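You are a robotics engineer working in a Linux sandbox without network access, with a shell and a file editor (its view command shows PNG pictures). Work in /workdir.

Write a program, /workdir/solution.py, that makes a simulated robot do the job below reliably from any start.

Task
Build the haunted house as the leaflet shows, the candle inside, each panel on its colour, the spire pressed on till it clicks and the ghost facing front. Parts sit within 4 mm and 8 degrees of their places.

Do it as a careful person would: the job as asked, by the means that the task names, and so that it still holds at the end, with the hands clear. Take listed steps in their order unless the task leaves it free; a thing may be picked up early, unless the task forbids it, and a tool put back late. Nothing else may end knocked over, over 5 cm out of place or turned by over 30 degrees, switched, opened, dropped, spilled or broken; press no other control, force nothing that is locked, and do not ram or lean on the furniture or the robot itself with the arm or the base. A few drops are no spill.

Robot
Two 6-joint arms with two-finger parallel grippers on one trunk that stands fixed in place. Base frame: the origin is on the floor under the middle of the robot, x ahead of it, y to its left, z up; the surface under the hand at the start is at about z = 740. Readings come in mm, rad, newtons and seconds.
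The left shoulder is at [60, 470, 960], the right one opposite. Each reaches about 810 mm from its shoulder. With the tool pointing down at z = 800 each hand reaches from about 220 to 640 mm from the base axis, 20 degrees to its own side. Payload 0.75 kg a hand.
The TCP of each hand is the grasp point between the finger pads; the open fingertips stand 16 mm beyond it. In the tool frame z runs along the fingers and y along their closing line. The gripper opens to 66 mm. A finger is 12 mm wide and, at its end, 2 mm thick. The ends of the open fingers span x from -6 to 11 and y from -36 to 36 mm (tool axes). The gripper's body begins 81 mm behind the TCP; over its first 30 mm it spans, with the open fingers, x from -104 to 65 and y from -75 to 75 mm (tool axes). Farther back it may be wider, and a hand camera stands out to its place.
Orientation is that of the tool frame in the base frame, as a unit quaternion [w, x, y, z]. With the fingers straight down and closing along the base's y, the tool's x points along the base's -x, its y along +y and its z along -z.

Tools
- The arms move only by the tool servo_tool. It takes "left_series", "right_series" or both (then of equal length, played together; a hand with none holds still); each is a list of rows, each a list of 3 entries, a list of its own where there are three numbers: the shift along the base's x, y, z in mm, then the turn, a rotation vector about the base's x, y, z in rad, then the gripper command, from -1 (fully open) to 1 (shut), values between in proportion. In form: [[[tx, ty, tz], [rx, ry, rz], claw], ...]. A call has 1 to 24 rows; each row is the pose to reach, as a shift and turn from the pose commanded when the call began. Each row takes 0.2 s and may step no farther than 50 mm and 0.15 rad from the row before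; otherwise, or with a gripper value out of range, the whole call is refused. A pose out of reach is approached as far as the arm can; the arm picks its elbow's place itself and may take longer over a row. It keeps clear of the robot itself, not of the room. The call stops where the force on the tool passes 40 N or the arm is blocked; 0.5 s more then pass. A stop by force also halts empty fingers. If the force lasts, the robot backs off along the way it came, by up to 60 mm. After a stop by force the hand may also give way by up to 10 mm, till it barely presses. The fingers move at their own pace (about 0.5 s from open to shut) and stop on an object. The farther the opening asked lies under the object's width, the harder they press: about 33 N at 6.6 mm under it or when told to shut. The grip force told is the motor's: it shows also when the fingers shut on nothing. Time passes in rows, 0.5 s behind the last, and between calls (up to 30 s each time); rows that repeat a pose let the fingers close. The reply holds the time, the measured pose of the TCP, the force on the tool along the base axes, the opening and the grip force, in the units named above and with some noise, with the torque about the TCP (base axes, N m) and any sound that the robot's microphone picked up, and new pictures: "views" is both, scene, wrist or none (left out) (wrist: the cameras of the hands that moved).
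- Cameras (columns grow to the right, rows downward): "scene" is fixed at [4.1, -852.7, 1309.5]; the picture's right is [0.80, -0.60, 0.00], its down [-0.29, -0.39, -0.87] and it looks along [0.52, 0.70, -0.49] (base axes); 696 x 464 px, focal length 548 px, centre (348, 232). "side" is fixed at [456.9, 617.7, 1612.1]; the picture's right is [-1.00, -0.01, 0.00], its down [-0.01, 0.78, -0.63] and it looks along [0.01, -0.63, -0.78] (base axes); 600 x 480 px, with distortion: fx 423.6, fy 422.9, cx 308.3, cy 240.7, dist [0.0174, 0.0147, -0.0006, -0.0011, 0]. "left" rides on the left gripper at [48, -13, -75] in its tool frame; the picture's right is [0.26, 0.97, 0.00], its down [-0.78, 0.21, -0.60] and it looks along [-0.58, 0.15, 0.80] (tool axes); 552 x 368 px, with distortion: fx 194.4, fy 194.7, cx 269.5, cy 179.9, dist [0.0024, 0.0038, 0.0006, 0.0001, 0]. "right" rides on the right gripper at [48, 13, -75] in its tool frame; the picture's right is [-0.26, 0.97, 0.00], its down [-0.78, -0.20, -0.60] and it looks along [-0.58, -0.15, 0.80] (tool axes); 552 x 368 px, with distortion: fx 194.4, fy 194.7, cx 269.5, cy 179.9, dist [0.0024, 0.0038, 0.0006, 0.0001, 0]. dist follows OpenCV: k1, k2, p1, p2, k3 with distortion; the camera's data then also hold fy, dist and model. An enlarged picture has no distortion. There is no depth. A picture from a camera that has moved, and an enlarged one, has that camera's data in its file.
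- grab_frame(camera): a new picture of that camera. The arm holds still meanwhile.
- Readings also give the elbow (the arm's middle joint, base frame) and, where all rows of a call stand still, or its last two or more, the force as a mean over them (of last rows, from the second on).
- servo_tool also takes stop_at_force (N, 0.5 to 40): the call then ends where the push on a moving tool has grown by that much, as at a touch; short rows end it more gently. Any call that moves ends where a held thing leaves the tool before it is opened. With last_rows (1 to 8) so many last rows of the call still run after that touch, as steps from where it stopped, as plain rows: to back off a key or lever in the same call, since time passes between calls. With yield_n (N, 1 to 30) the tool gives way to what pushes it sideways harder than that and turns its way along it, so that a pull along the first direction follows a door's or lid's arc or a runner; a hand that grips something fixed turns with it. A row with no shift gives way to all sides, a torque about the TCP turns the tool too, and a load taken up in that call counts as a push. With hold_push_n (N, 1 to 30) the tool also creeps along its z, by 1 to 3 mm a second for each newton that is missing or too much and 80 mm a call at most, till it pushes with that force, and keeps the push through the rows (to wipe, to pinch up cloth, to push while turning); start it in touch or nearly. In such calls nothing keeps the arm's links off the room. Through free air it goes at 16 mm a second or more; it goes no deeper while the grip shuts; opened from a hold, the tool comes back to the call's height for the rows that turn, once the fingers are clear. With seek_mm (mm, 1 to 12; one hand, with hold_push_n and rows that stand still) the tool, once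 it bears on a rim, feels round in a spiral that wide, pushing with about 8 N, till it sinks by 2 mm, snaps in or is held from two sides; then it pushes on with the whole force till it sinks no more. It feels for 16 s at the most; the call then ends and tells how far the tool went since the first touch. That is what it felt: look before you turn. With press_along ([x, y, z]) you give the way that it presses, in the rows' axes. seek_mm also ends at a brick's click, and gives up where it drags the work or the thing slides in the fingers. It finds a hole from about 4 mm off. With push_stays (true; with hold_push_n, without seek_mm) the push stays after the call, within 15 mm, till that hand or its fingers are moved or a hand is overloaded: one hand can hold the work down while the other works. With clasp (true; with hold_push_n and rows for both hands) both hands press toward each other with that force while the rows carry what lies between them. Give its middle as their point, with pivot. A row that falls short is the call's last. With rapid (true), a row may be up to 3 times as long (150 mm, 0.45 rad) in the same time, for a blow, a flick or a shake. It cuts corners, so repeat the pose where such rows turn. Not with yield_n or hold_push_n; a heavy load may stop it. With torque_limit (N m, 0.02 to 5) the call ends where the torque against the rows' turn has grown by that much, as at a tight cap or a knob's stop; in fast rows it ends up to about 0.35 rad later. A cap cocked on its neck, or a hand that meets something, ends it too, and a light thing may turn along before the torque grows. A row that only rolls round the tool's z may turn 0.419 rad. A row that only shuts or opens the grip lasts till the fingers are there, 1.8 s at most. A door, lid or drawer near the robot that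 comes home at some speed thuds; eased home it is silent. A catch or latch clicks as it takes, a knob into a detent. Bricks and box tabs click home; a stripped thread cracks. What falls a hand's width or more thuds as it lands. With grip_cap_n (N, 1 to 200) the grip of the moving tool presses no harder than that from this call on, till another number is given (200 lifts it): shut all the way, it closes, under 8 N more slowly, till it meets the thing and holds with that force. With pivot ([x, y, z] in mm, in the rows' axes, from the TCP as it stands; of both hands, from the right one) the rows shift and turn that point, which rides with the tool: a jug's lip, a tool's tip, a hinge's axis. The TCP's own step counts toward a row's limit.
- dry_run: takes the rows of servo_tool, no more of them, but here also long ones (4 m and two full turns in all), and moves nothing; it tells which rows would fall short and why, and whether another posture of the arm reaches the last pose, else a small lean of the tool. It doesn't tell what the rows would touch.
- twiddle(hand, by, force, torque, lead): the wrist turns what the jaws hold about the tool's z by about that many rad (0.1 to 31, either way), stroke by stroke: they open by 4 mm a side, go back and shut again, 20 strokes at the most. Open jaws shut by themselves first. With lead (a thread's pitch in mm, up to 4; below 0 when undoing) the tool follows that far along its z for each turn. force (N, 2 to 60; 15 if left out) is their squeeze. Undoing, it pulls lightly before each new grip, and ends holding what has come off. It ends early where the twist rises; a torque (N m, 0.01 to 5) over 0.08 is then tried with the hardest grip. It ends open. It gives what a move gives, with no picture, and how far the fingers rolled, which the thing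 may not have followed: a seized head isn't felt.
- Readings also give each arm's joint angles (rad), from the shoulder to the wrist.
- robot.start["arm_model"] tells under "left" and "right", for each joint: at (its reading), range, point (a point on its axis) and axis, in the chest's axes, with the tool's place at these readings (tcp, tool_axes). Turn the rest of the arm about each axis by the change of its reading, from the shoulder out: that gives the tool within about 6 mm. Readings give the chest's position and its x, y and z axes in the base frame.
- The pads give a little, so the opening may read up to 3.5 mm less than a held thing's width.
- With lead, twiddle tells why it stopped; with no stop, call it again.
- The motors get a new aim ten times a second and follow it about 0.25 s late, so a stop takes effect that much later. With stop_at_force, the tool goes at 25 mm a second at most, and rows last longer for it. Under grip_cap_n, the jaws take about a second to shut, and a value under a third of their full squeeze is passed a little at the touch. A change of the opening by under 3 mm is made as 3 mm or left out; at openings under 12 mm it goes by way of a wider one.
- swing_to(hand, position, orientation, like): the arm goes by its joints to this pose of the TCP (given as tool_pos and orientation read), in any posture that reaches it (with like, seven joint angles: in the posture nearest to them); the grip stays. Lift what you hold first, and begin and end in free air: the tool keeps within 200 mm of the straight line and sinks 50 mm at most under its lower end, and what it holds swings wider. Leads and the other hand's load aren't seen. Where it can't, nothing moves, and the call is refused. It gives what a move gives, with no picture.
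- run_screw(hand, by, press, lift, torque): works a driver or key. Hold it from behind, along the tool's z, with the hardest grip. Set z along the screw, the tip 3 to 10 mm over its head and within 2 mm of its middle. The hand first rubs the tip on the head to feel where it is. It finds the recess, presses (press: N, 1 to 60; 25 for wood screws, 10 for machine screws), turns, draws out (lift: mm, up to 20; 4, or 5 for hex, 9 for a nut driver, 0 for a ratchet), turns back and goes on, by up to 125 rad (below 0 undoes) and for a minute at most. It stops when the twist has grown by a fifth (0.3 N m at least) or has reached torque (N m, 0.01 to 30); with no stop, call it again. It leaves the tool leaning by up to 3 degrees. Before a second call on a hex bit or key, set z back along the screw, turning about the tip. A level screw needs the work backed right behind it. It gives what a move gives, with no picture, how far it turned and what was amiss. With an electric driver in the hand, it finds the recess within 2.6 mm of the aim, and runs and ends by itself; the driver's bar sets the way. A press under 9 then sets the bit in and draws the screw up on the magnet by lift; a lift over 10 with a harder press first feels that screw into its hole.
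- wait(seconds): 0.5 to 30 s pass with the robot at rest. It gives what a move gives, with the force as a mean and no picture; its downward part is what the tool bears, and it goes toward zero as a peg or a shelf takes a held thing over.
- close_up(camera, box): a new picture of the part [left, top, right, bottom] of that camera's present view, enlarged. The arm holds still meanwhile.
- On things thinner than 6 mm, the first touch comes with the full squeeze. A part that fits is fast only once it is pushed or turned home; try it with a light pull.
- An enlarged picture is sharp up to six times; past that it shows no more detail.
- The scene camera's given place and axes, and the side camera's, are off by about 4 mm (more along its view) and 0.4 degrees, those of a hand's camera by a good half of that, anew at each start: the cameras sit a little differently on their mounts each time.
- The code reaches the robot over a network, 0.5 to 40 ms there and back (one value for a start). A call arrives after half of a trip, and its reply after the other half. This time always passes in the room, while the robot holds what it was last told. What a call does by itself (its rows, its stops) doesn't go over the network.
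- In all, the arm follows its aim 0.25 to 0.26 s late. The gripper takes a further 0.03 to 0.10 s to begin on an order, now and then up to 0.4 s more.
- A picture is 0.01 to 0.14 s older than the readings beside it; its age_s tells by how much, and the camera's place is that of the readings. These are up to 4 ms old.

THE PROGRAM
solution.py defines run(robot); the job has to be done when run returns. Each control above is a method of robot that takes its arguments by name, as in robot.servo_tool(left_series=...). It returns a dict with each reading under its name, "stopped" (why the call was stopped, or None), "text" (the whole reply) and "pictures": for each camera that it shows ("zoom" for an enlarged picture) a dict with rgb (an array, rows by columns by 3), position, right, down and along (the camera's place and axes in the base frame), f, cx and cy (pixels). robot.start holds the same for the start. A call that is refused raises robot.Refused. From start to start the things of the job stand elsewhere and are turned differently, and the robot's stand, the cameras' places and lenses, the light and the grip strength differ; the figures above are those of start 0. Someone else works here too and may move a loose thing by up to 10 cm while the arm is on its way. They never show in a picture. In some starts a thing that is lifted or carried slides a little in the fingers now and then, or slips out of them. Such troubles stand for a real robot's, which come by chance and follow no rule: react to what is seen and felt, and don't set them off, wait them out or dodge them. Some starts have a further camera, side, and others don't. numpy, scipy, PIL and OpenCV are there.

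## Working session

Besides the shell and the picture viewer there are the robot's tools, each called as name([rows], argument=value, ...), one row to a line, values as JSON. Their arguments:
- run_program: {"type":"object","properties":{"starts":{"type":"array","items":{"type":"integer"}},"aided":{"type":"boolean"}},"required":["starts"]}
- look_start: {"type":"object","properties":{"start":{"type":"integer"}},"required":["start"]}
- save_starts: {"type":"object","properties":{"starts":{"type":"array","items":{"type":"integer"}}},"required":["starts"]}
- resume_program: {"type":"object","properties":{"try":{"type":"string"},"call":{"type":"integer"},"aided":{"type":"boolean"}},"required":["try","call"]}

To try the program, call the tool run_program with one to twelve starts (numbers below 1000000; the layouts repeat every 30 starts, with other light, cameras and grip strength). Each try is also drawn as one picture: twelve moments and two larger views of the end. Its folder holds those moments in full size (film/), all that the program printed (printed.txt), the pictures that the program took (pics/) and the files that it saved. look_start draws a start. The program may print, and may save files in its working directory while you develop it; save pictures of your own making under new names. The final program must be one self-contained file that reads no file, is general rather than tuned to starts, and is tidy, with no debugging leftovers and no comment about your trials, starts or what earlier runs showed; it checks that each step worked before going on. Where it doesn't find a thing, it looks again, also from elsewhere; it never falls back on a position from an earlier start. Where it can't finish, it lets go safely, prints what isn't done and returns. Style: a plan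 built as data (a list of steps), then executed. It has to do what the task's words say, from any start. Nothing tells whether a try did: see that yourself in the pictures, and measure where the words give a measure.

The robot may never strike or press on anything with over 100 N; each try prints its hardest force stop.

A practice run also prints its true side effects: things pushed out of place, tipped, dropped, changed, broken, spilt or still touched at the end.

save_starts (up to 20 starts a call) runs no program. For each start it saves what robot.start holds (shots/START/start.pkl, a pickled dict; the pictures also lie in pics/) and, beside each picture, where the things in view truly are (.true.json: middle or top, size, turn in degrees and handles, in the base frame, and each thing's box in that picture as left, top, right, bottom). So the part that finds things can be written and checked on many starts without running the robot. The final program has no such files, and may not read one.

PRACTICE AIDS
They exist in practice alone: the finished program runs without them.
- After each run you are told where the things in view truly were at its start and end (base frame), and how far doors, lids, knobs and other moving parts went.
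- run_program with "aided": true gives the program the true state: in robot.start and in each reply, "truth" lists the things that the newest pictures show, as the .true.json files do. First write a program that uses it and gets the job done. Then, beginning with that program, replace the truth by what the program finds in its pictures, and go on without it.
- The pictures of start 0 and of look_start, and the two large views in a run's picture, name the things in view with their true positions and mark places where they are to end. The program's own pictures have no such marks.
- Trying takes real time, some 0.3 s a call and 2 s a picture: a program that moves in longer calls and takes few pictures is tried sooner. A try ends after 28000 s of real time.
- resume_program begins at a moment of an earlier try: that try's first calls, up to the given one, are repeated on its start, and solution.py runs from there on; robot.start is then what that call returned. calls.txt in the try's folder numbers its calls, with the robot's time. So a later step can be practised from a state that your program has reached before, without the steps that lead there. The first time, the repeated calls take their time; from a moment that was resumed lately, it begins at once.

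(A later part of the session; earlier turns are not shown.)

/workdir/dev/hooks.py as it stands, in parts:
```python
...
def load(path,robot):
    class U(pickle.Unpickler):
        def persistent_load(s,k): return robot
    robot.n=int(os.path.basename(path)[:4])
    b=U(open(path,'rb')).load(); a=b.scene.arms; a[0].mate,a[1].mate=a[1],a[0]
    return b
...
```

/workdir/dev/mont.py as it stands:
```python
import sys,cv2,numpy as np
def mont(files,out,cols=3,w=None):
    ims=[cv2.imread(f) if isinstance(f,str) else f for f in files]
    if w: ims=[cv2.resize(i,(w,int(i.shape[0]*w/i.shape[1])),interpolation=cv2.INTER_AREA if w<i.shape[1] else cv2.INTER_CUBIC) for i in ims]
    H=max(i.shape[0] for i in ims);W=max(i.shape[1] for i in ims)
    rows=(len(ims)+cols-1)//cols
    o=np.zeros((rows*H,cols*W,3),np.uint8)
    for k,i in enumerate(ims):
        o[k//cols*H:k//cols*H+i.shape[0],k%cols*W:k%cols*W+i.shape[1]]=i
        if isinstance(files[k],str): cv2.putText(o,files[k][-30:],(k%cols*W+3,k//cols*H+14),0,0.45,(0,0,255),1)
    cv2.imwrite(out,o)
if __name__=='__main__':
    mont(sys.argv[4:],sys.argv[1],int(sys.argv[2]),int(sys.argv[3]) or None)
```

run_program(starts=[195,196,197,198,199,200,201,202,203,204,205,206])

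```text
start 195: the program ran to its end; ended at 1457 s after 910 calls; force stops 0; side effects: none; picture: runs/036_start195/film.png
truly, at the start (base frame, mm): haunted house base middle [472.0, -2.0, 761.0], turned 86.0 degrees; battery candle middle [293.0, 155.0, 767.0], turned -72.0 degrees; corner post middle [564.0, -252.0, 810.0], turned -88.0 degrees; corner post middle [566.0, -310.0, 810.0], turned -88.0 degrees; corner post middle [568.0, -368.0, 810.0], turned -88.0 degrees; corner post middle [570.0, -426.0, 810.0], turned -88.0 degrees; door panel middle [549.0, 362.0, 795.0], turned -82.0 degrees; bat panel middle [454.0, 349.0, 795.0], turned -82.0 degrees; cat panel middle [597.0, 369.0, 795.0], turned -82.0 degrees; web panel middle [501.0, 356.0, 795.0], turned -82.0 degrees; ceiling plate middle [322.0, 383.0, 784.0], turned -86.0 degrees; house roof middle [356.0, -434.0, 775.0], turned 159.0 degrees; bare tree middle [616.0, 246.0, 811.0], turned -82.0 degrees; little ghost middle [502.0, -400.0, 780.0], turned -88.0 degrees; picket fence middle [473.0, 227.0, 773.0], turned -82.0 degrees; picket fence middle [544.0, 236.0, 773.0], turned -82.0 degrees
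truly, at the end (base frame, mm): haunted house base middle [384.0, 12.0, 761.0], turned 86.0 degrees; battery candle middle [343.0, 14.0, 785.0], turned 11.0 degrees; corner post middle [390.0, -39.0, 822.0], turned -4.0 degrees; corner post middle [398.0, 61.0, 822.0], turned -4.0 degrees; corner post middle [290.0, -32.0, 822.0], turned -4.0 degrees; corner post middle [298.0, 69.0, 822.0], turned -4.0 degrees; door panel middle [394.0, 12.0, 821.0], turned 86.0 degrees; bat panel middle [348.0, 65.0, 821.0], turned -4.0 degrees; cat panel middle [339.0, -35.0, 821.0], turned -4.0 degrees; web panel middle [294.0, 19.0, 821.0], turned -94.0 degrees; ceiling plate middle [343.0, 15.0, 916.0], turned 85.0 degrees; house roof middle [343.0, 15.0, 913.0], turned -4.0 degrees; bare tree middle [335.0, -93.0, 823.0], turned -94.0 degrees; little ghost middle [416.0, 116.0, 792.0], turned 87.0 degrees; picket fence middle [472.0, -80.0, 785.0], turned 86.0 degrees; picket fence middle [485.0, 89.0, 785.0], turned -94.0 degrees
the roof is not where it was; trying again
The haunted house is built.

start 196: the program ran to its end; ended at 1357 s after 757 calls; force stops 0; side effects: none; picture: runs/036_start196/film.png
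truly, at the start (base frame, mm): haunted house base middle [506.0, -20.0, 761.0], turned -102.0 degrees; battery candle middle [370.0, 185.0, 767.0], turned 90.0 degrees; corner post middle [570.0, -228.0, 810.0], turned -90.0 degrees; corner post middle [570.0, -286.0, 810.0], turned -90.0 degrees; corner post middle [570.0, -344.0, 810.0], turned -90.0 degrees; corner post middle [570.0, -402.0, 810.0], turned -90.0 degrees; door panel middle [567.0, 401.0, 795.0], turned -87.0 degrees; bat panel middle [471.0, 396.0, 795.0], turned -87.0 degrees; cat panel middle [615.0, 404.0, 795.0], turned -87.0 degrees; web panel middle [519.0, 398.0, 795.0], turned -87.0 degrees; ceiling plate middle [330.0, 365.0, 784.0], turned -98.0 degrees; house roof middle [355.0, -333.0, 775.0], turned 106.0 degrees; bare tree middle [624.0, 280.0, 811.0], turned -87.0 degrees; little ghost middle [420.0, -469.0, 773.0], turned 69.0 degrees; picket fence middle [481.0, 272.0, 773.0], turned -87.0 degrees; picket fence middle [553.0, 276.0, 773.0], turned -87.0 degrees
truly, at the end (base frame, mm): haunted house base middle [371.0, 55.0, 761.0], turned -99.0 degrees; battery candle middle [410.0, 50.0, 785.0], turned -40.0 degrees; corner post middle [369.0, 106.0, 822.0], turned -9.0 degrees; corner post middle [354.0, 7.0, 822.0], turned -9.0 degrees; corner post middle [468.0, 90.0, 822.0], turned -99.0 degrees; corner post middle [452.0, -8.0, 822.0], turned -9.0 degrees; door panel middle [362.0, 56.0, 821.0], turned -99.0 degrees; bat panel middle [403.0, 0.0, 821.0], turned 171.0 degrees; cat panel middle [419.0, 99.0, 821.0], turned -9.0 degrees; web panel middle [460.0, 41.0, 821.0], turned 81.0 degrees; ceiling plate middle [411.0, 48.0, 916.0], turned 81.0 degrees; house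 roof middle [410.0, 49.0, 913.0], turned -98.0 degrees; bare tree middle [625.0, 280.0, 811.0], turned -87.0 degrees; little ghost middle [405.0, -340.0, 755.0], turned -3.0 degrees; picket fence middle [481.0, 272.0, 773.0], turned -87.0 degrees; picket fence middle [553.0, 276.0, 773.0], turned -87.0 degrees
the ghost is not where it was; trying again
Stopped: the ghost is nowhere to be seen. Not done: install ghost, install tree, install fence 1, install fence 2, inspect base

start 197: the program ran to its end; ended at 1489 s after 910 calls; force stops 0; side effects: none; picture: runs/036_start197/film.png
truly, at the start (base frame, mm): haunted house base middle [464.0, -4.0, 761.0], turned -153.0 degrees; battery candle middle [317.0, 240.0, 767.0], turned -154.0 degrees; corner post middle [520.0, -225.0, 810.0], turned -93.0 degrees; corner post middle [517.0, -283.0, 810.0], turned -93.0 degrees; corner post middle [514.0, -341.0, 810.0], turned -93.0 degrees; corner post middle [512.0, -399.0, 810.0], turned -93.0 degrees; door panel middle [546.0, 373.0, 795.0], turned -89.0 degrees; bat panel middle [450.0, 371.0, 795.0], turned -89.0 degrees; cat panel middle [594.0, 374.0, 795.0], turned -89.0 degrees; web panel middle [498.0, 372.0, 795.0], turned -89.0 degrees; ceiling plate middle [339.0, 362.0, 784.0], turned 82.0 degrees; house roof middle [323.0, -398.0, 775.0], turned -1.0 degrees; bare tree middle [599.0, 250.0, 811.0], turned -89.0 degrees; little ghost middle [620.0, -441.0, 773.0], turned 55.0 degrees; picket fence middle [455.0, 247.0, 773.0], turned -89.0 degrees; picket fence middle [527.0, 248.0, 773.0], turned -89.0 degrees
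truly, at the end (base frame, mm): haunted house base middle [351.0, -38.0, 761.0], turned -164.0 degrees; battery candle middle [361.0, -76.0, 785.0], turned 125.0 degrees; corner post middle [396.0, -14.0, 822.0], turned -74.0 degrees; corner post middle [300.0, -42.0, 822.0], turned -74.0 degrees; corner post middle [424.0, -110.0, 822.0], turned -74.0 degrees; corner post middle [328.0, -138.0, 822.0], turned -73.0 degrees; door panel middle [349.0, -28.0, 821.0], turned -164.0 degrees; bat panel middle [314.0, -90.0, 821.0], turned -74.0 degrees; cat panel middle [410.0, -62.0, 821.0], turned -73.0 degrees; web panel middle [377.0, -124.0, 821.0], turned 16.0 degrees; ceiling plate middle [362.0, -77.0, 916.0], turned 106.0 degrees; house roof middle [363.0, -77.0, 913.0], turned -74.0 degrees; bare tree middle [466.0, -46.0, 823.0], turned -164.0 degrees; little ghost middle [242.0, -43.0, 792.0], turned -164.0 degrees; picket fence middle [405.0, 77.0, 785.0], turned -164.0 degrees; picket fence middle [243.0, 30.0, 785.0], turned -164.0 degrees
The haunted house is built.

start 198: the program ran to its end; ended at 697 s after 392 calls; force stops 0; side effects: none; picture: runs/036_start198/film.png
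truly, at the start (base frame, mm): haunted house base middle [472.0, 84.0, 761.0], turned -97.0 degrees; battery candle middle [305.0, 223.0, 767.0], turned 130.0 degrees; corner post middle [567.0, -162.0, 810.0], turned -73.0 degrees; corner post middle [584.0, -218.0, 810.0], turned -73.0 degrees; corner post middle [600.0, -273.0, 810.0], turned -73.0 degrees; corner post middle [617.0, -329.0, 810.0], turned -73.0 degrees; door panel middle [576.0, 499.0, 795.0], turned -93.0 degrees; bat panel middle [480.0, 504.0, 795.0], turned -93.0 degrees; cat panel middle [624.0, 496.0, 795.0], turned -93.0 degrees; web panel middle [528.0, 501.0, 795.0], turned -93.0 degrees; ceiling plate middle [326.0, 466.0, 784.0], turned 80.0 degrees; house roof middle [344.0, -235.0, 775.0], turned -140.0 degrees; bare tree middle [619.0, 372.0, 811.0], turned -93.0 degrees; little ghost middle [544.0, -320.0, 780.0], turned -73.0 degrees; picket fence middle [475.0, 380.0, 773.0], turned -93.0 degrees; picket fence middle [547.0, 376.0, 773.0], turned -93.0 degrees
truly, at the end (base frame, mm): haunted house base middle [367.0, 73.0, 761.0], turned -98.0 degrees; battery candle middle [405.0, 66.0, 785.0], turned -176.0 degrees; corner post middle [364.0, 124.0, 822.0], turned -8.0 degrees; corner post middle [349.0, 25.0, 822.0], turned -8.0 degrees; corner post middle [463.0, 109.0, 822.0], turned -8.0 degrees; corner post middle [449.0, 10.0, 822.0], turned -8.0 degrees; door panel middle [576.0, 499.0, 795.0], turned -93.0 degrees; bat panel middle [480.0, 504.0, 795.0], turned -93.0 degrees; cat panel middle [631.0, 496.0, 795.0], turned -93.0 degrees; web panel middle [528.0, 501.0, 795.0], turned -93.0 degrees; ceiling plate middle [326.0, 466.0, 784.0], turned 80.0 degrees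; house roof middle [344.0, -235.0, 775.0], turned -140.0 degrees; bare tree middle [619.0, 372.0, 811.0], turned -93.0 degrees; little ghost middle [545.0, -320.0, 780.0], turned -73.0 degrees; picket fence middle [475.0, 380.0, 773.0], turned -93.0 degrees; picket fence middle [547.0, 376.0, 773.0], turned -93.0 degrees
the yellow panel is not where it was; trying again
there is no way to move the yellow panel; trying again
there is no way to move the yellow panel; trying again
there is no way to move the yellow panel; trying again
there is no way to move the yellow panel; trying again
there is no way to move the yellow panel; trying again
there is no way to move the yellow panel; trying again
there is no way to move the yellow panel; trying again
there is no way to move the yellow panel; trying again
there is no way to move the yellow panel; trying again
there is no way to move the yellow panel; trying again
there is no way to move the yellow panel; trying again
Stopped: the yellow panel is not in its place. Not done: install yellow panel, install green panel, install orange panel, install purple panel, install ceiling, install roof, install spire, install pumpkin, install ghost, install tree, install fence 1, install fence 2, inspect base

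start 199: the program ran to its end; ended at 1620 s after 943 calls; force stops 0; side effects: none; picture: runs/036_start199/film.png
truly, at the start (base frame, mm): haunted house base middle [426.0, -73.0, 761.0], turned -3.0 degrees; battery candle middle [397.0, 121.0, 767.0], turned 178.0 degrees; corner post middle [602.0, -323.0, 810.0], turned -79.0 degrees; corner post middle [613.0, -380.0, 810.0], turned -79.0 degrees; corner post middle [625.0, -436.0, 810.0], turned -79.0 degrees; corner post middle [636.0, -493.0, 810.0], turned -79.0 degrees; door panel middle [561.0, 285.0, 795.0], turned -89.0 degrees; bat panel middle [465.0, 284.0, 795.0], turned -89.0 degrees; cat panel middle [609.0, 286.0, 795.0], turned -89.0 degrees; web panel middle [513.0, 285.0, 795.0], turned -89.0 degrees; ceiling plate middle [336.0, 240.0, 784.0], turned -84.0 degrees; house roof middle [349.0, -412.0, 775.0], turned -115.0 degrees; bare tree middle [613.0, 162.0, 811.0], turned -89.0 degrees; little ghost middle [565.0, -478.0, 780.0], turned -79.0 degrees; picket fence middle [469.0, 160.0, 773.0], turned -89.0 degrees; picket fence middle [541.0, 161.0, 773.0], turned -89.0 degrees
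truly, at the end (base frame, mm): haunted house base middle [374.0, -29.0, 761.0], turned 3.0 degrees; battery candle middle [372.0, 11.0, 785.0], turned 127.0 degrees; corner post middle [325.0, -42.0, 822.0], turned 3.0 degrees; corner post middle [425.0, -37.0, 822.0], turned 3.0 degrees; corner post middle [320.0, 59.0, 822.0], turned 3.0 degrees; corner post middle [420.0, 63.0, 822.0], turned 93.0 degrees; door panel middle [375.0, -39.0, 821.0], turned 3.0 degrees; bat panel middle [423.0, 14.0, 821.0], turned 93.0 degrees; cat panel middle [323.0, 9.0, 821.0], turned -88.0 degrees; web panel middle [371.0, 61.0, 821.0], turned 3.0 degrees; ceiling plate middle [373.0, 11.0, 916.0], turned 3.0 degrees; house roof middle [372.0, 11.0, 913.0], turned 93.0 degrees; bare tree middle [264.0, 6.0, 823.0], turned 4.0 degrees; little ghost middle [481.0, -49.0, 792.0], turned 3.0 degrees; picket fence middle [294.0, -128.0, 785.0], turned -177.0 degrees; picket fence middle [463.0, -120.0, 785.0], turned 3.0 degrees
the post 2 has slid in the fingers; trying again
the post 4 has slid in the fingers; trying again
the ceiling slipped out; trying again
the roof has slid in the fingers; trying again
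the ghost slipped out; trying again
The haunted house is built.

start 200: the program ran to its end; ended at 1555 s after 989 calls; force stops 0; side effects: none; picture: runs/036_start200/film.png
truly, at the start (base frame, mm): haunted house base middle [419.0, -81.0, 761.0], turned 176.0 degrees; battery candle middle [359.0, 164.0, 767.0], turned -87.0 degrees; corner post middle [548.0, -294.0, 810.0], turned -85.0 degrees; corner post middle [553.0, -351.0, 810.0], turned -85.0 degrees; corner post middle [559.0, -409.0, 810.0], turned -85.0 degrees; corner post middle [564.0, -467.0, 810.0], turned -85.0 degrees; door panel middle [513.0, 250.0, 795.0], turned -89.0 degrees; bat panel middle [417.0, 249.0, 795.0], turned -89.0 degrees; cat panel middle [561.0, 250.0, 795.0], turned -89.0 degrees; web panel middle [465.0, 249.0, 795.0], turned -89.0 degrees; ceiling plate middle [297.0, 382.0, 784.0], turned 159.0 degrees; house roof middle [348.0, -386.0, 775.0], turned -1.0 degrees; bare tree middle [564.0, 126.0, 811.0], turned -89.0 degrees; little ghost middle [591.0, -541.0, 773.0], turned 179.0 degrees; picket fence middle [420.0, 125.0, 773.0], turned -89.0 degrees; picket fence middle [492.0, 126.0, 773.0], turned -89.0 degrees
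truly, at the end (base frame, mm): haunted house base middle [349.0, -54.0, 761.0], turned 170.0 degrees; battery candle middle [342.0, -93.0, 785.0], turned -144.0 degrees; corner post middle [400.0, -52.0, 822.0], turned -9.0 degrees; corner post middle [302.0, -36.0, 822.0], turned -9.0 degrees; corner post middle [383.0, -151.0, 822.0], turned -9.0 degrees; corner post middle [285.0, -135.0, 822.0], turned -10.0 degrees; door panel middle [351.0, -44.0, 821.0], turned 170.0 degrees; bat panel middle [294.0, -85.0, 821.0], turned 80.0 degrees; cat panel middle [392.0, -102.0, 821.0], turned 80.0 degrees; web panel middle [334.0, -143.0, 821.0], turned -9.0 degrees; ceiling plate middle [343.0, -94.0, 916.0], turned 170.0 degrees; house roof middle [343.0, -94.0, 913.0], turned 80.0 degrees; bare tree middle [449.0, -112.0, 823.0], turned 171.0 degrees; little ghost middle [249.0, -12.0, 792.0], turned 169.0 degrees; picket fence middle [449.0, 26.0, 785.0], turned -10.0 degrees; picket fence middle [281.0, 54.0, 785.0], turned -10.0 degrees
the roof has slid in the fingers; trying again
the spire is not where it was; trying again
The haunted house is built.

start 201: the program ran to its end; ended at 1247 s after 759 calls; force stops 0; side effects: none; picture: runs/036_start201/film.png
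truly, at the start (base frame, mm): haunted house base middle [503.0, -9.0, 761.0], turned -111.0 degrees; battery candle middle [305.0, 110.0, 767.0], turned 88.0 degrees; corner post middle [597.0, -223.0, 810.0], turned -90.0 degrees; corner post middle [597.0, -281.0, 810.0], turned -90.0 degrees; corner post middle [597.0, -339.0, 810.0], turned -90.0 degrees; corner post middle [596.0, -397.0, 810.0], turned -90.0 degrees; door panel middle [550.0, 395.0, 795.0], turned -87.0 degrees; bat panel middle [454.0, 390.0, 795.0], turned -87.0 degrees; cat panel middle [598.0, 398.0, 795.0], turned -87.0 degrees; web panel middle [502.0, 392.0, 795.0], turned -87.0 degrees; ceiling plate middle [327.0, 361.0, 784.0], turned -84.0 degrees; house roof middle [374.0, -430.0, 775.0], turned -72.0 degrees; bare tree middle [607.0, 274.0, 811.0], turned -87.0 degrees; little ghost middle [584.0, -478.0, 773.0], turned 59.0 degrees; picket fence middle [464.0, 266.0, 773.0], turned -87.0 degrees; picket fence middle [535.0, 270.0, 773.0], turned -87.0 degrees
truly, at the end (base frame, mm): haunted house base middle [382.0, 53.0, 761.0], turned -111.0 degrees; battery candle middle [419.0, 38.0, 785.0], turned 56.0 degrees; corner post middle [392.0, 103.0, 822.0], turned -21.0 degrees; corner post middle [355.0, 10.0, 822.0], turned -21.0 degrees; corner post middle [485.0, 67.0, 822.0], turned -111.0 degrees; corner post middle [448.0, -27.0, 822.0], turned -22.0 degrees; door panel middle [374.0, 57.0, 821.0], turned -111.0 degrees; bat panel middle [402.0, -8.0, 821.0], turned 159.0 degrees; cat panel middle [439.0, 85.0, 821.0], turned -22.0 degrees; web panel middle [466.0, 20.0, 821.0], turned 68.0 degrees; ceiling plate middle [420.0, 39.0, 916.0], turned 158.0 degrees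; house roof middle [421.0, 39.0, 913.0], turned 159.0 degrees; bare tree middle [459.0, 138.0, 823.0], turned -111.0 degrees; little ghost middle [321.0, -37.0, 792.0], turned -111.0 degrees; picket fence middle [325.0, 167.0, 785.0], turned -111.0 degrees; picket fence middle [263.0, 8.0, 785.0], turned -111.0 degrees
the roof is not where it was; trying again
The haunted house is built.

start 202: the program ran to its end; ended at 1535 s after 935 calls; force stops 0; side effects: none; picture: runs/036_start202/film.png
truly, at the start (base frame, mm): haunted house base middle [497.0, 52.0, 761.0], turned 104.0 degrees; battery candle middle [321.0, 290.0, 767.0], turned -83.0 degrees; corner post middle [575.0, -209.0, 810.0], turned -92.0 degrees; corner post middle [573.0, -267.0, 810.0], turned -92.0 degrees; corner post middle [570.0, -325.0, 810.0], turned -92.0 degrees; corner post middle [568.0, -383.0, 810.0], turned -92.0 degrees; door panel middle [571.0, 447.0, 795.0], turned -96.0 degrees; bat panel middle [475.0, 456.0, 795.0], turned -96.0 degrees; cat panel middle [619.0, 442.0, 795.0], turned -96.0 degrees; web panel middle [523.0, 451.0, 795.0], turned -96.0 degrees; ceiling plate middle [346.0, 459.0, 784.0], turned -180.0 degrees; house roof middle [379.0, -413.0, 775.0], turned -92.0 degrees; bare tree middle [609.0, 318.0, 811.0], turned -96.0 degrees; little ghost middle [502.0, -351.0, 780.0], turned -92.0 degrees; picket fence middle [466.0, 332.0, 773.0], turned -96.0 degrees; picket fence middle [537.0, 325.0, 773.0], turned -96.0 degrees
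truly, at the end (base frame, mm): haunted house base middle [378.0, 65.0, 761.0], turned 100.0 degrees; battery candle middle [338.0, 58.0, 785.0], turned -161.0 degrees; corner post middle [397.0, 17.0, 822.0], turned -80.0 degrees; corner post middle [379.0, 116.0, 822.0], turned -80.0 degrees; corner post middle [298.0, -1.0, 822.0], turned 10.0 degrees; corner post middle [281.0, 97.0, 822.0], turned 11.0 degrees; door panel middle [388.0, 67.0, 821.0], turned 100.0 degrees; bat panel middle [330.0, 106.0, 821.0], turned -169.0 degrees; cat panel middle [347.0, 8.0, 821.0], turned 10.0 degrees; web panel middle [289.0, 48.0, 821.0], turned 100.0 degrees; ceiling plate middle [338.0, 57.0, 916.0], turned 100.0 degrees; house roof middle [339.0, 57.0, 913.0], turned 101.0 degrees; bare tree middle [358.0, -48.0, 823.0], turned -79.0 degrees; little ghost middle [383.0, 173.0, 792.0], turned 100.0 degrees; picket fence middle [487.0, -1.0, 785.0], turned 101.0 degrees; picket fence middle [456.0, 165.0, 785.0], turned -80.0 degrees
the pumpkin is not where it was; trying again
The haunted house is built.

start 203: the program ran to its end; ended at 1320 s after 799 calls; force stops 0; side effects: none; picture: runs/036_start203/film.png
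truly, at the start (base frame, mm): haunted house base middle [433.0, 100.0, 761.0], turned -18.0 degrees; battery candle middle [382.0, 355.0, 767.0], turned -36.0 degrees; corner post middle [601.0, -114.0, 810.0], turned -92.0 degrees; corner post middle [599.0, -172.0, 810.0], turned -92.0 degrees; corner post middle [596.0, -230.0, 810.0], turned -92.0 degrees; corner post middle [594.0, -288.0, 810.0], turned -92.0 degrees; door panel middle [571.0, 511.0, 795.0], turned -93.0 degrees; bat panel middle [475.0, 516.0, 795.0], turned -93.0 degrees; cat panel middle [619.0, 509.0, 795.0], turned -93.0 degrees; web panel middle [523.0, 513.0, 795.0], turned -93.0 degrees; ceiling plate middle [342.0, 494.0, 784.0], turned -90.0 degrees; house roof middle [336.0, -272.0, 775.0], turned -97.0 degrees; bare tree middle [616.0, 385.0, 811.0], turned -93.0 degrees; little ghost middle [473.0, -381.0, 773.0], turned -115.0 degrees; picket fence middle [472.0, 392.0, 773.0], turned -93.0 degrees; picket fence middle [544.0, 388.0, 773.0], turned -93.0 degrees
truly, at the end (base frame, mm): haunted house base middle [375.0, 26.0, 761.0], turned -15.0 degrees; battery candle middle [385.0, 64.0, 785.0], turned -46.0 degrees; corner post middle [324.0, 29.0, 822.0], turned -105.0 degrees; corner post middle [421.0, 3.0, 822.0], turned -15.0 degrees; corner post middle [350.0, 126.0, 822.0], turned -14.0 degrees; corner post middle [447.0, 100.0, 822.0], turned -105.0 degrees; door panel middle [372.0, 17.0, 821.0], turned 165.0 degrees; bat panel middle [433.0, 51.0, 821.0], turned -105.0 degrees; cat panel middle [337.0, 77.0, 821.0], turned 75.0 degrees; web panel middle [399.0, 113.0, 821.0], turned 165.0 degrees; ceiling plate middle [386.0, 65.0, 916.0], turned -15.0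 degrees; house roof middle [387.0, 66.0, 913.0], turned -105.0 degrees; bare tree middle [281.0, 93.0, 823.0], turned -16.0 degrees; little ghost middle [471.0, -26.0, 792.0], turned -15.0 degrees; picket fence middle [269.0, -44.0, 785.0], turned 165.0 degrees; picket fence middle [432.0, -88.0, 785.0], turned -15.0 degrees
the orange panel has slid in the fingers; trying again
The haunted house is built.

start 204: the program ran to its end; ended at 1355 s after 819 calls; force stops 0; side effects: none; picture: runs/036_start204/film.png
truly, at the start (base frame, mm): haunted house base middle [445.0, 2.0, 761.0], turned -1.0 degrees; battery candle middle [313.0, 176.0, 767.0], turned -91.0 degrees; corner post middle [571.0, -257.0, 810.0], turned -87.0 degrees; corner post middle [574.0, -315.0, 810.0], turned -87.0 degrees; corner post middle [576.0, -373.0, 810.0], turned -87.0 degrees; corner post middle [579.0, -431.0, 810.0], turned -87.0 degrees; door panel middle [508.0, 401.0, 795.0], turned -93.0 degrees; bat panel middle [412.0, 406.0, 795.0], turned -93.0 degrees; cat panel middle [556.0, 399.0, 795.0], turned -93.0 degrees; web panel middle [460.0, 404.0, 795.0], turned -93.0 degrees; ceiling plate middle [278.0, 355.0, 784.0], turned -76.0 degrees; house roof middle [342.0, -349.0, 775.0], turned 98.0 degrees; bare tree middle [552.0, 275.0, 811.0], turned -93.0 degrees; little ghost middle [511.0, -405.0, 780.0], turned -87.0 degrees; picket fence middle [409.0, 282.0, 773.0], turned -93.0 degrees; picket fence middle [480.0, 279.0, 773.0], turned -93.0 degrees
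truly, at the end (base frame, mm): haunted house base middle [344.0, 4.0, 761.0], turned 8.0 degrees; battery candle middle [338.0, 44.0, 785.0], turned -30.0 degrees; corner post middle [296.0, -13.0, 822.0], turned 8.0 degrees; corner post middle [395.0, 1.0, 822.0], turned 7.0 degrees; corner post middle [282.0, 86.0, 822.0], turned 8.0 degrees; corner post middle [381.0, 100.0, 822.0], turned -82.0 degrees; door panel middle [345.0, -6.0, 821.0], turned -172.0 degrees; bat panel middle [389.0, 51.0, 821.0], turned -82.0 degrees; cat panel middle [289.0, 37.0, 821.0], turned -82.0 degrees; web panel middle [332.0, 93.0, 821.0], turned 8.0 degrees; ceiling plate middle [339.0, 44.0, 916.0], turned 98.0 degrees; house roof middle [338.0, 44.0, 913.0], turned 98.0 degrees; bare tree middle [232.0, 29.0, 823.0], turned 7.0 degrees; little ghost middle [453.0, -6.0, 792.0], turned 8.0 degrees; picket fence middle [272.0, -102.0, 785.0], turned -172.0 degrees; picket fence middle [441.0, -79.0, 785.0], turned 8.0 degrees
the yellow panel has slid in the fingers; trying again
the ceiling has slid in the fingers; trying again
The haunted house is built.

start 205: the program ran to its end; ended at 1639 s after 998 calls; force stops 0; side effects: none; picture: runs/036_start205/film.png
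truly, at the start (base frame, mm): haunted house base middle [424.0, 2.0, 761.0], turned -159.0 degrees; battery candle middle [353.0, 238.0, 767.0], turned -90.0 degrees; corner post middle [631.0, -237.0, 810.0], turned -118.0 degrees; corner post middle [604.0, -288.0, 810.0], turned -118.0 degrees; corner post middle [577.0, -339.0, 810.0], turned -118.0 degrees; corner post middle [549.0, -390.0, 810.0], turned -118.0 degrees; door panel middle [533.0, 404.0, 795.0], turned -84.0 degrees; bat panel middle [438.0, 394.0, 795.0], turned -84.0 degrees; cat panel middle [581.0, 409.0, 795.0], turned -84.0 degrees; web panel middle [486.0, 399.0, 795.0], turned -84.0 degrees; ceiling plate middle [320.0, 342.0, 784.0], turned 3.0 degrees; house roof middle [346.0, -433.0, 775.0], turned 0.0 degrees; bare tree middle [596.0, 286.0, 811.0], turned -84.0 degrees; little ghost middle [623.0, -478.0, 773.0], turned 72.0 degrees; picket fence middle [453.0, 271.0, 773.0], turned -84.0 degrees; picket fence middle [525.0, 278.0, 773.0], turned -84.0 degrees
truly, at the end (base frame, mm): haunted house base middle [354.0, -28.0, 761.0], turned -166.0 degrees; battery candle middle [362.0, -66.0, 785.0], turned -158.0 degrees; corner post middle [400.0, -6.0, 822.0], turned -76.0 degrees; corner post middle [302.0, -29.0, 822.0], turned -76.0 degrees; corner post middle [424.0, -103.0, 822.0], turned -76.0 degrees; corner post middle [326.0, -127.0, 822.0], turned -76.0 degrees; door panel middle [352.0, -17.0, 821.0], turned -166.0 degrees; bat panel middle [315.0, -79.0, 821.0], turned 104.0 degrees; cat panel middle [412.0, -55.0, 821.0], turned -76.0 degrees; web panel middle [375.0, -114.0, 821.0], turned 14.0 degrees; ceiling plate middle [363.0, -67.0, 916.0], turned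 -167.0 degrees; house roof middle [363.0, -68.0, 913.0], turned -77.0 degrees; bare tree middle [468.0, -41.0, 823.0], turned -166.0 degrees; little ghost middle [245.0, -28.0, 792.0], turned -166.0 degrees; picket fence middle [413.0, 85.0, 785.0], turned 14.0 degrees; picket fence middle [249.0, 45.0, 785.0], turned -166.0 degrees
The haunted house is built.

start 206: the program ran to its end; ended at 1604 s after 972 calls; force stops 0; side effects: none; picture: runs/036_start206/film.png
truly, at the start (base frame, mm): haunted house base middle [504.0, -2.0, 761.0], turned 2.0 degrees; battery candle middle [414.0, 221.0, 767.0], turned 160.0 degrees; corner post middle [646.0, -201.0, 810.0], turned -101.0 degrees; corner post middle [635.0, -258.0, 810.0], turned -101.0 degrees; corner post middle [624.0, -315.0, 810.0], turned -101.0 degrees; corner post middle [613.0, -372.0, 810.0], turned -101.0 degrees; door panel middle [620.0, 329.0, 795.0], turned -92.0 degrees; bat panel middle [524.0, 333.0, 795.0], turned -92.0 degrees; cat panel middle [668.0, 328.0, 795.0], turned -92.0 degrees; web panel middle [572.0, 331.0, 795.0], turned -92.0 degrees; ceiling plate middle [384.0, 469.0, 784.0], turned -160.0 degrees; house roof middle [397.0, -354.0, 775.0], turned 30.0 degrees; bare tree middle [666.0, 204.0, 811.0], turned -92.0 degrees; little ghost middle [521.0, -434.0, 754.0], turned 168.0 degrees; picket fence middle [522.0, 209.0, 773.0], turned -92.0 degrees; picket fence middle [594.0, 206.0, 773.0], turned -92.0 degrees
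truly, at the end (base frame, mm): haunted house base middle [388.0, -15.0, 761.0], turned 11.0 degrees; battery candle middle [380.0, 24.0, 785.0], turned -119.0 degrees; corner post middle [341.0, -35.0, 822.0], turned 11.0 degrees; corner post middle [439.0, -16.0, 822.0], turned -79.0 degrees; corner post middle [322.0, 64.0, 822.0], turned 11.0 degrees; corner post middle [421.0, 83.0, 822.0], turned -79.0 degrees; door panel middle [390.0, -25.0, 821.0], turned 11.0 degrees; bat panel middle [430.0, 34.0, 821.0], turned 100.0 degrees; cat panel middle [332.0, 14.0, 821.0], turned -79.0 degrees; web panel middle [371.0, 74.0, 821.0], turned 11.0 degrees; ceiling plate middle [381.0, 24.0, 916.0], turned 11.0 degrees; house roof middle [381.0, 23.0, 913.0], turned 11.0 degrees; bare tree middle [275.0, 5.0, 823.0], turned 10.0 degrees; little ghost middle [497.0, -20.0, 792.0], turned 11.0 degrees; picket fence middle [322.0, -125.0, 785.0], turned -169.0 degrees; picket fence middle [490.0, -93.0, 785.0], turned 11.0 degrees
the purple panel has slid in the fingers; trying again
the ceiling has slid in the fingers; trying again
the ghost slipped out; trying again
the ghost slipped out; trying again
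The haunted house is built.
```

```bash
cd /workdir; ls runs/036_start198/pics/*.png | sort -V | tail -22 | xargs -n1 basename | tr '\n' ' '; echo; sed -n '330,392p' runs/036_start198/calls.txt | awk '{printf "%s:%s:%s ",$1,$2,substr($4,1,1)}'; python dev/mont.py /tmp/m1.png 4 450 $(ls runs/036_start198/pics/*.png | sort -V | tail -24 | head -12)
```

```text
362_zoom.png 365_zoom.png 368_zoom.png 371_zoom.png 376_zoom.png 379_zoom.png 382_zoom.png 386_zoom.png 389_zoom.png 394_zoom.png 397_zoom.png 400_zoom.png 403_zoom.png 406_zoom.png 410_zoom.png 414_zoom.png 417_zoom.png 421_zoom.png 424_zoom.png 427_zoom.png 430_zoom.png 433_zoom.png 
330:581.9:c 331:583.1:s 332:587.9:s 333:589.4:s 334:589.4:c 335:590.5:s 336:595.3:s 337:595.3:c 338:596.7:s 339:600.8:s 340:600.8:c 341:601.9:s 342:606.7:s 343:609.2:s 344:609.2:c 345:610.5:s 346:614.2:s 347:614.2:c 348:615.4:s 349:620.2:s 350:622.1:s 351:622.1:c 352:623.5:s 353:628.0:s 354:628.0:c 355:629.0:s 356:631.7:s 357:631.7:c 358:633.1:s 359:637.0:s 360:637.0:c 361:638.2:s 362:641.5:s 363:641.5:c 364:642.7:s 365:647.8:s 366:650.9:s 367:650.9:c 368:652.0:s 369:656.5:s 370:656.5:c 371:658.0:s 372:662.0:s 373:662.0:c 374:663.0:s 375:667.9:s 376:670.4:s 377:670.4:c 378:671.8:s 379:675.3:s 380:675.3:c 381:676.4:s 382:680.5:s 383:680.5:c 384:682.0:s 385:685.7:s 386:685.7:c 387:686.9:s 388:690.2:s 389:690.2:c 390:695.1:s 391:696.0:s 392:696.9:s 
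```

View /tmp/m1.png

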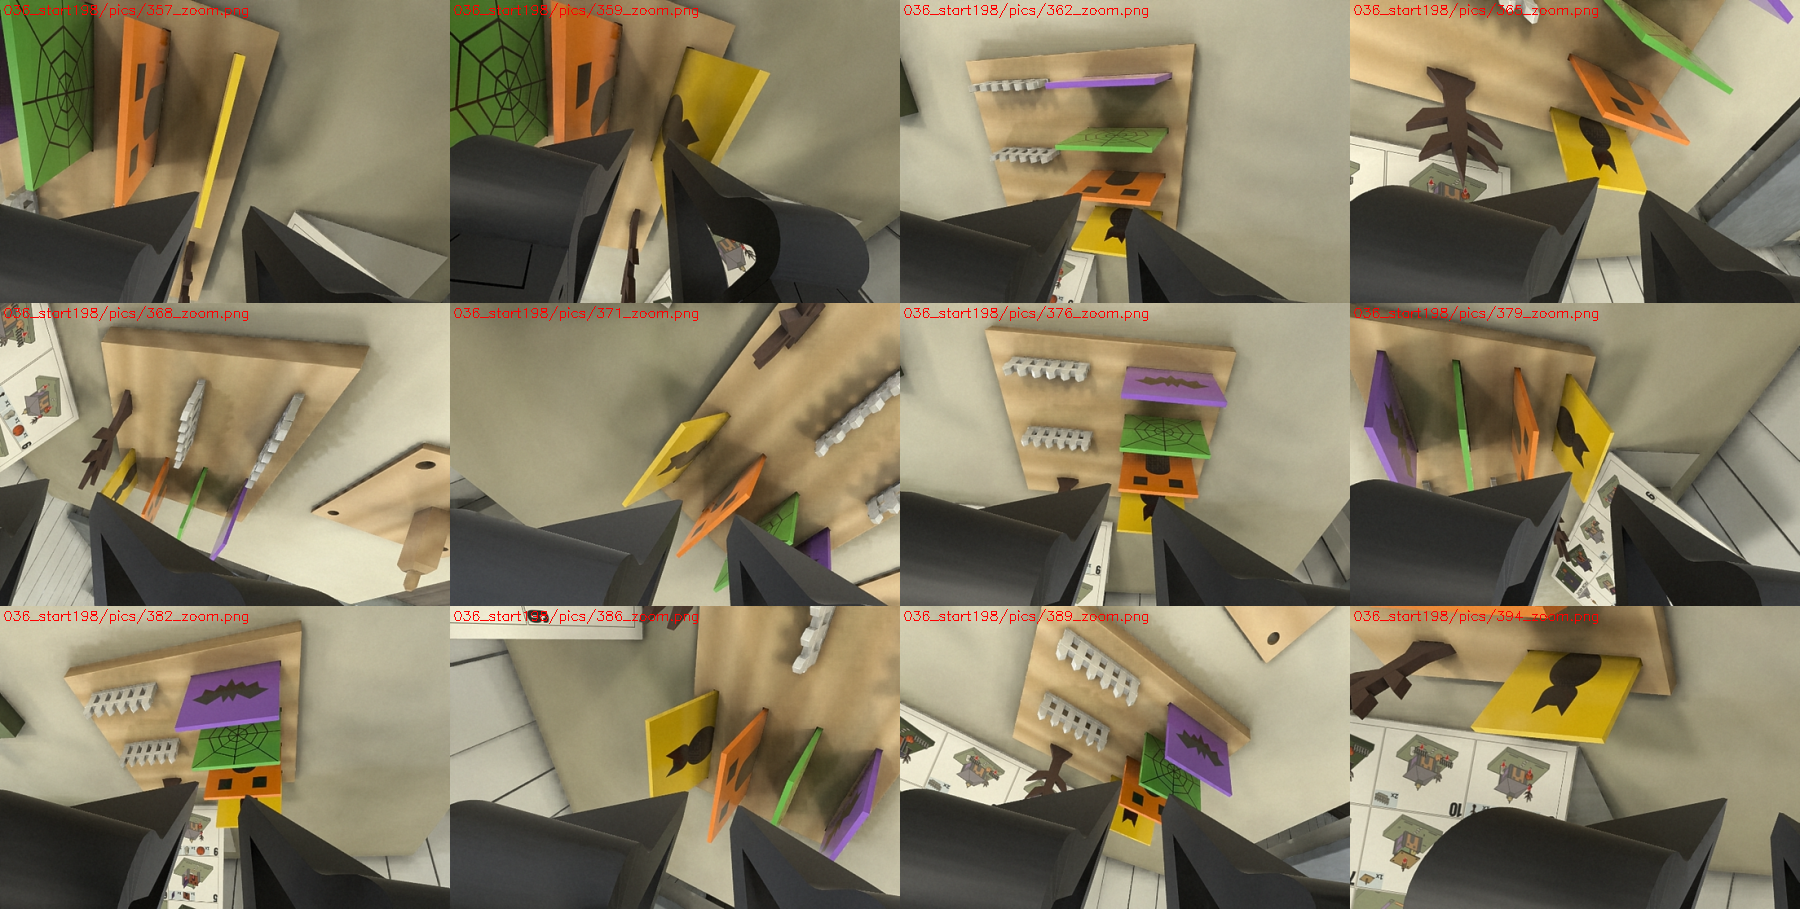

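```bash
cd /workdir; ls runs/036_start198/pics/*.png | sort -V | tail -28 | head -6 | xargs -n1 basename | tr '\n' ' '; echo; sed -n '305,330p' runs/036_start198/calls.txt | awk '{printf "%s:%s:%s ",$1,$2,substr($4,1,2)}'; python dev/mont.py /tmp/m1.png 3 600 $(ls runs/036_start198/pics/*.png | sort -V | tail -27 | head -6); python - <<'EOF'
import json,glob,re
fs=sorted(glob.glob('/workdir/runs/036_start198/pics/*.json'),key=lambda f:int(re.findall(r'(\d+)_',f)[-1]))[-27:-21]
for f in fs:
    d=json.load(open(f)); print(f[-14:],{k:d[k] for k in d if k in('position','along','f')})
EOF
ls runs/036_start196/pics/*.png | sort -V | tail -40 | xargs -n1 basename | tr '\n' ' '
```

```text
340_zoom.png 345_zoom.png 349_zoom.png 350_zoom.png 357_zoom.png 359_zoom.png 
305:534.5:cl 306:535.6:se 307:537.1:se 308:539.3:se 309:539.3:cl 310:539.3:cl 311:547.6:se 312:549.3:se 313:550.4:se 314:555.1:se 315:559.2:se 316:559.2:cl 317:561.4:se 318:561.4:cl 319:562.7:se 320:567.0:se 321:567.0:cl 322:568.1:se 323:572.4:se 324:572.4:cl 325:573.9:se 326:577.6:se 327:577.6:cl 328:578.8:se 329:581.9:se 330:581.9:cl /345_zoom.json {'position': [260.2, 62.8, 1060.5], 'along': [0.7862, 0.2254, -0.5754], 'f': 725.1}
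/349_zoom.json {'position': [260.2, 62.7, 1060.2], 'along': [0.7861, 0.2257, -0.5753], 'f': 725.1}
/350_zoom.json {'position': [421.8, -69.0, 947.5], 'along': [0.2925, 0.7787, -0.555], 'f': 284.8}
/357_zoom.json {'position': [619.5, 540.5, 1003.3], 'along': [0.1025, -0.5741, -0.8124], 'f': 354.1}
/359_zoom.json {'position': [613.7, 541.4, 926.5], 'along': [0.103, -0.5629, -0.8201], 'f': 239.5}
/362_zoom.json {'position': [461.4, 592.5, 1097.0], 'along': [0.5404, -0.3252, -0.776], 'f': 357.7}
709_zoom.png 712_zoom.png 715_zoom.png 718_zoom.png 720_zoom.png 722_zoom.png 725_zoom.png 727_zoom.png 731_zoom.png 734_zoom.png 736_zoom.png 739_zoom.png 742_zoom.png 744_zoom.png 746_zoom.png 748_zoom.png 751_zoom.png 754_zoom.png 756_zoom.png 759_zoom.png 763_zoom.png 765_zoom.png 767_zoom.png 769_zoom.png 771_zoom.png 773_zoom.png 776_zoom.png 778_zoom.png 780_zoom.png 783_zoom.png 786_zoom.png 790_zoom.png 793_zoom.png 796_zoom.png 798_zoom.png 801_zoom.png 804_zoom.png 807_zoom.png 809_zoom.png 811_zoom.png 
```

View /tmp/m1.png

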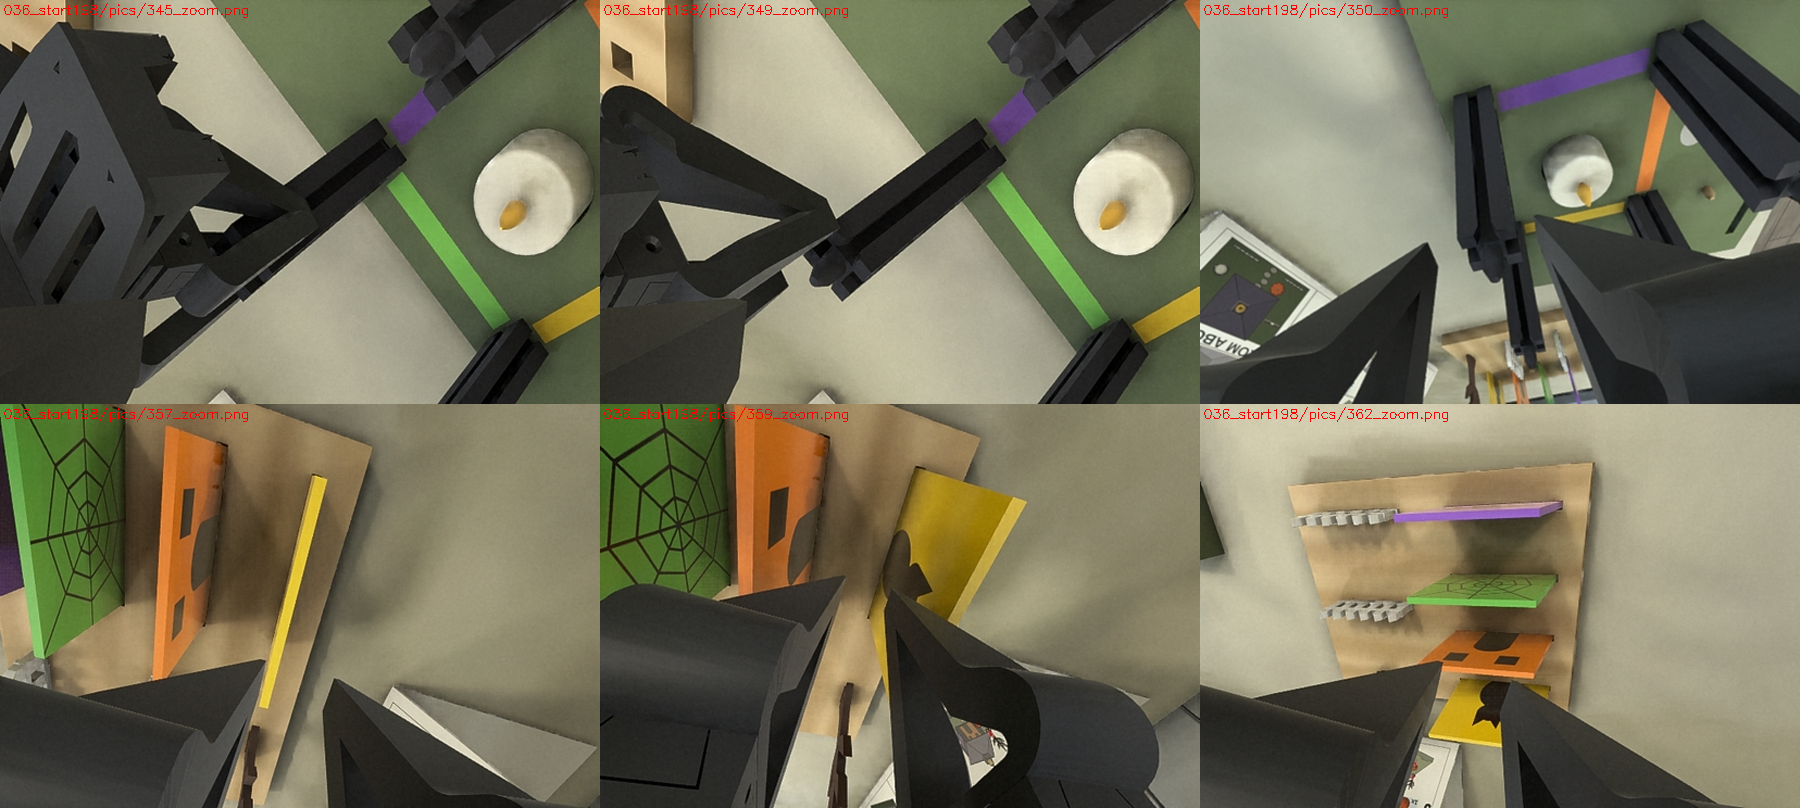

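```bash
cd /workdir; ls runs/036_start196/pics/*.png | sort -V | tail -56 | head -18 | xargs -n1 basename | tr '\n' ' '; python dev/mont.py /tmp/m1.png 6 330 $(ls runs/036_start196/pics/*.png | sort -V | tail -54 | head -36)
```

```text
662_zoom.png 663_zoom.png 667_zoom.png 671_zoom.png 672_zoom.png 675_zoom.png 679_zoom.png 682_zoom.png 685_zoom.png 691_zoom.png 694_zoom.png 696_zoom.png 699_zoom.png 701_zoom.png 704_zoom.png 707_zoom.png 709_zoom.png 712_zoom.png 
```

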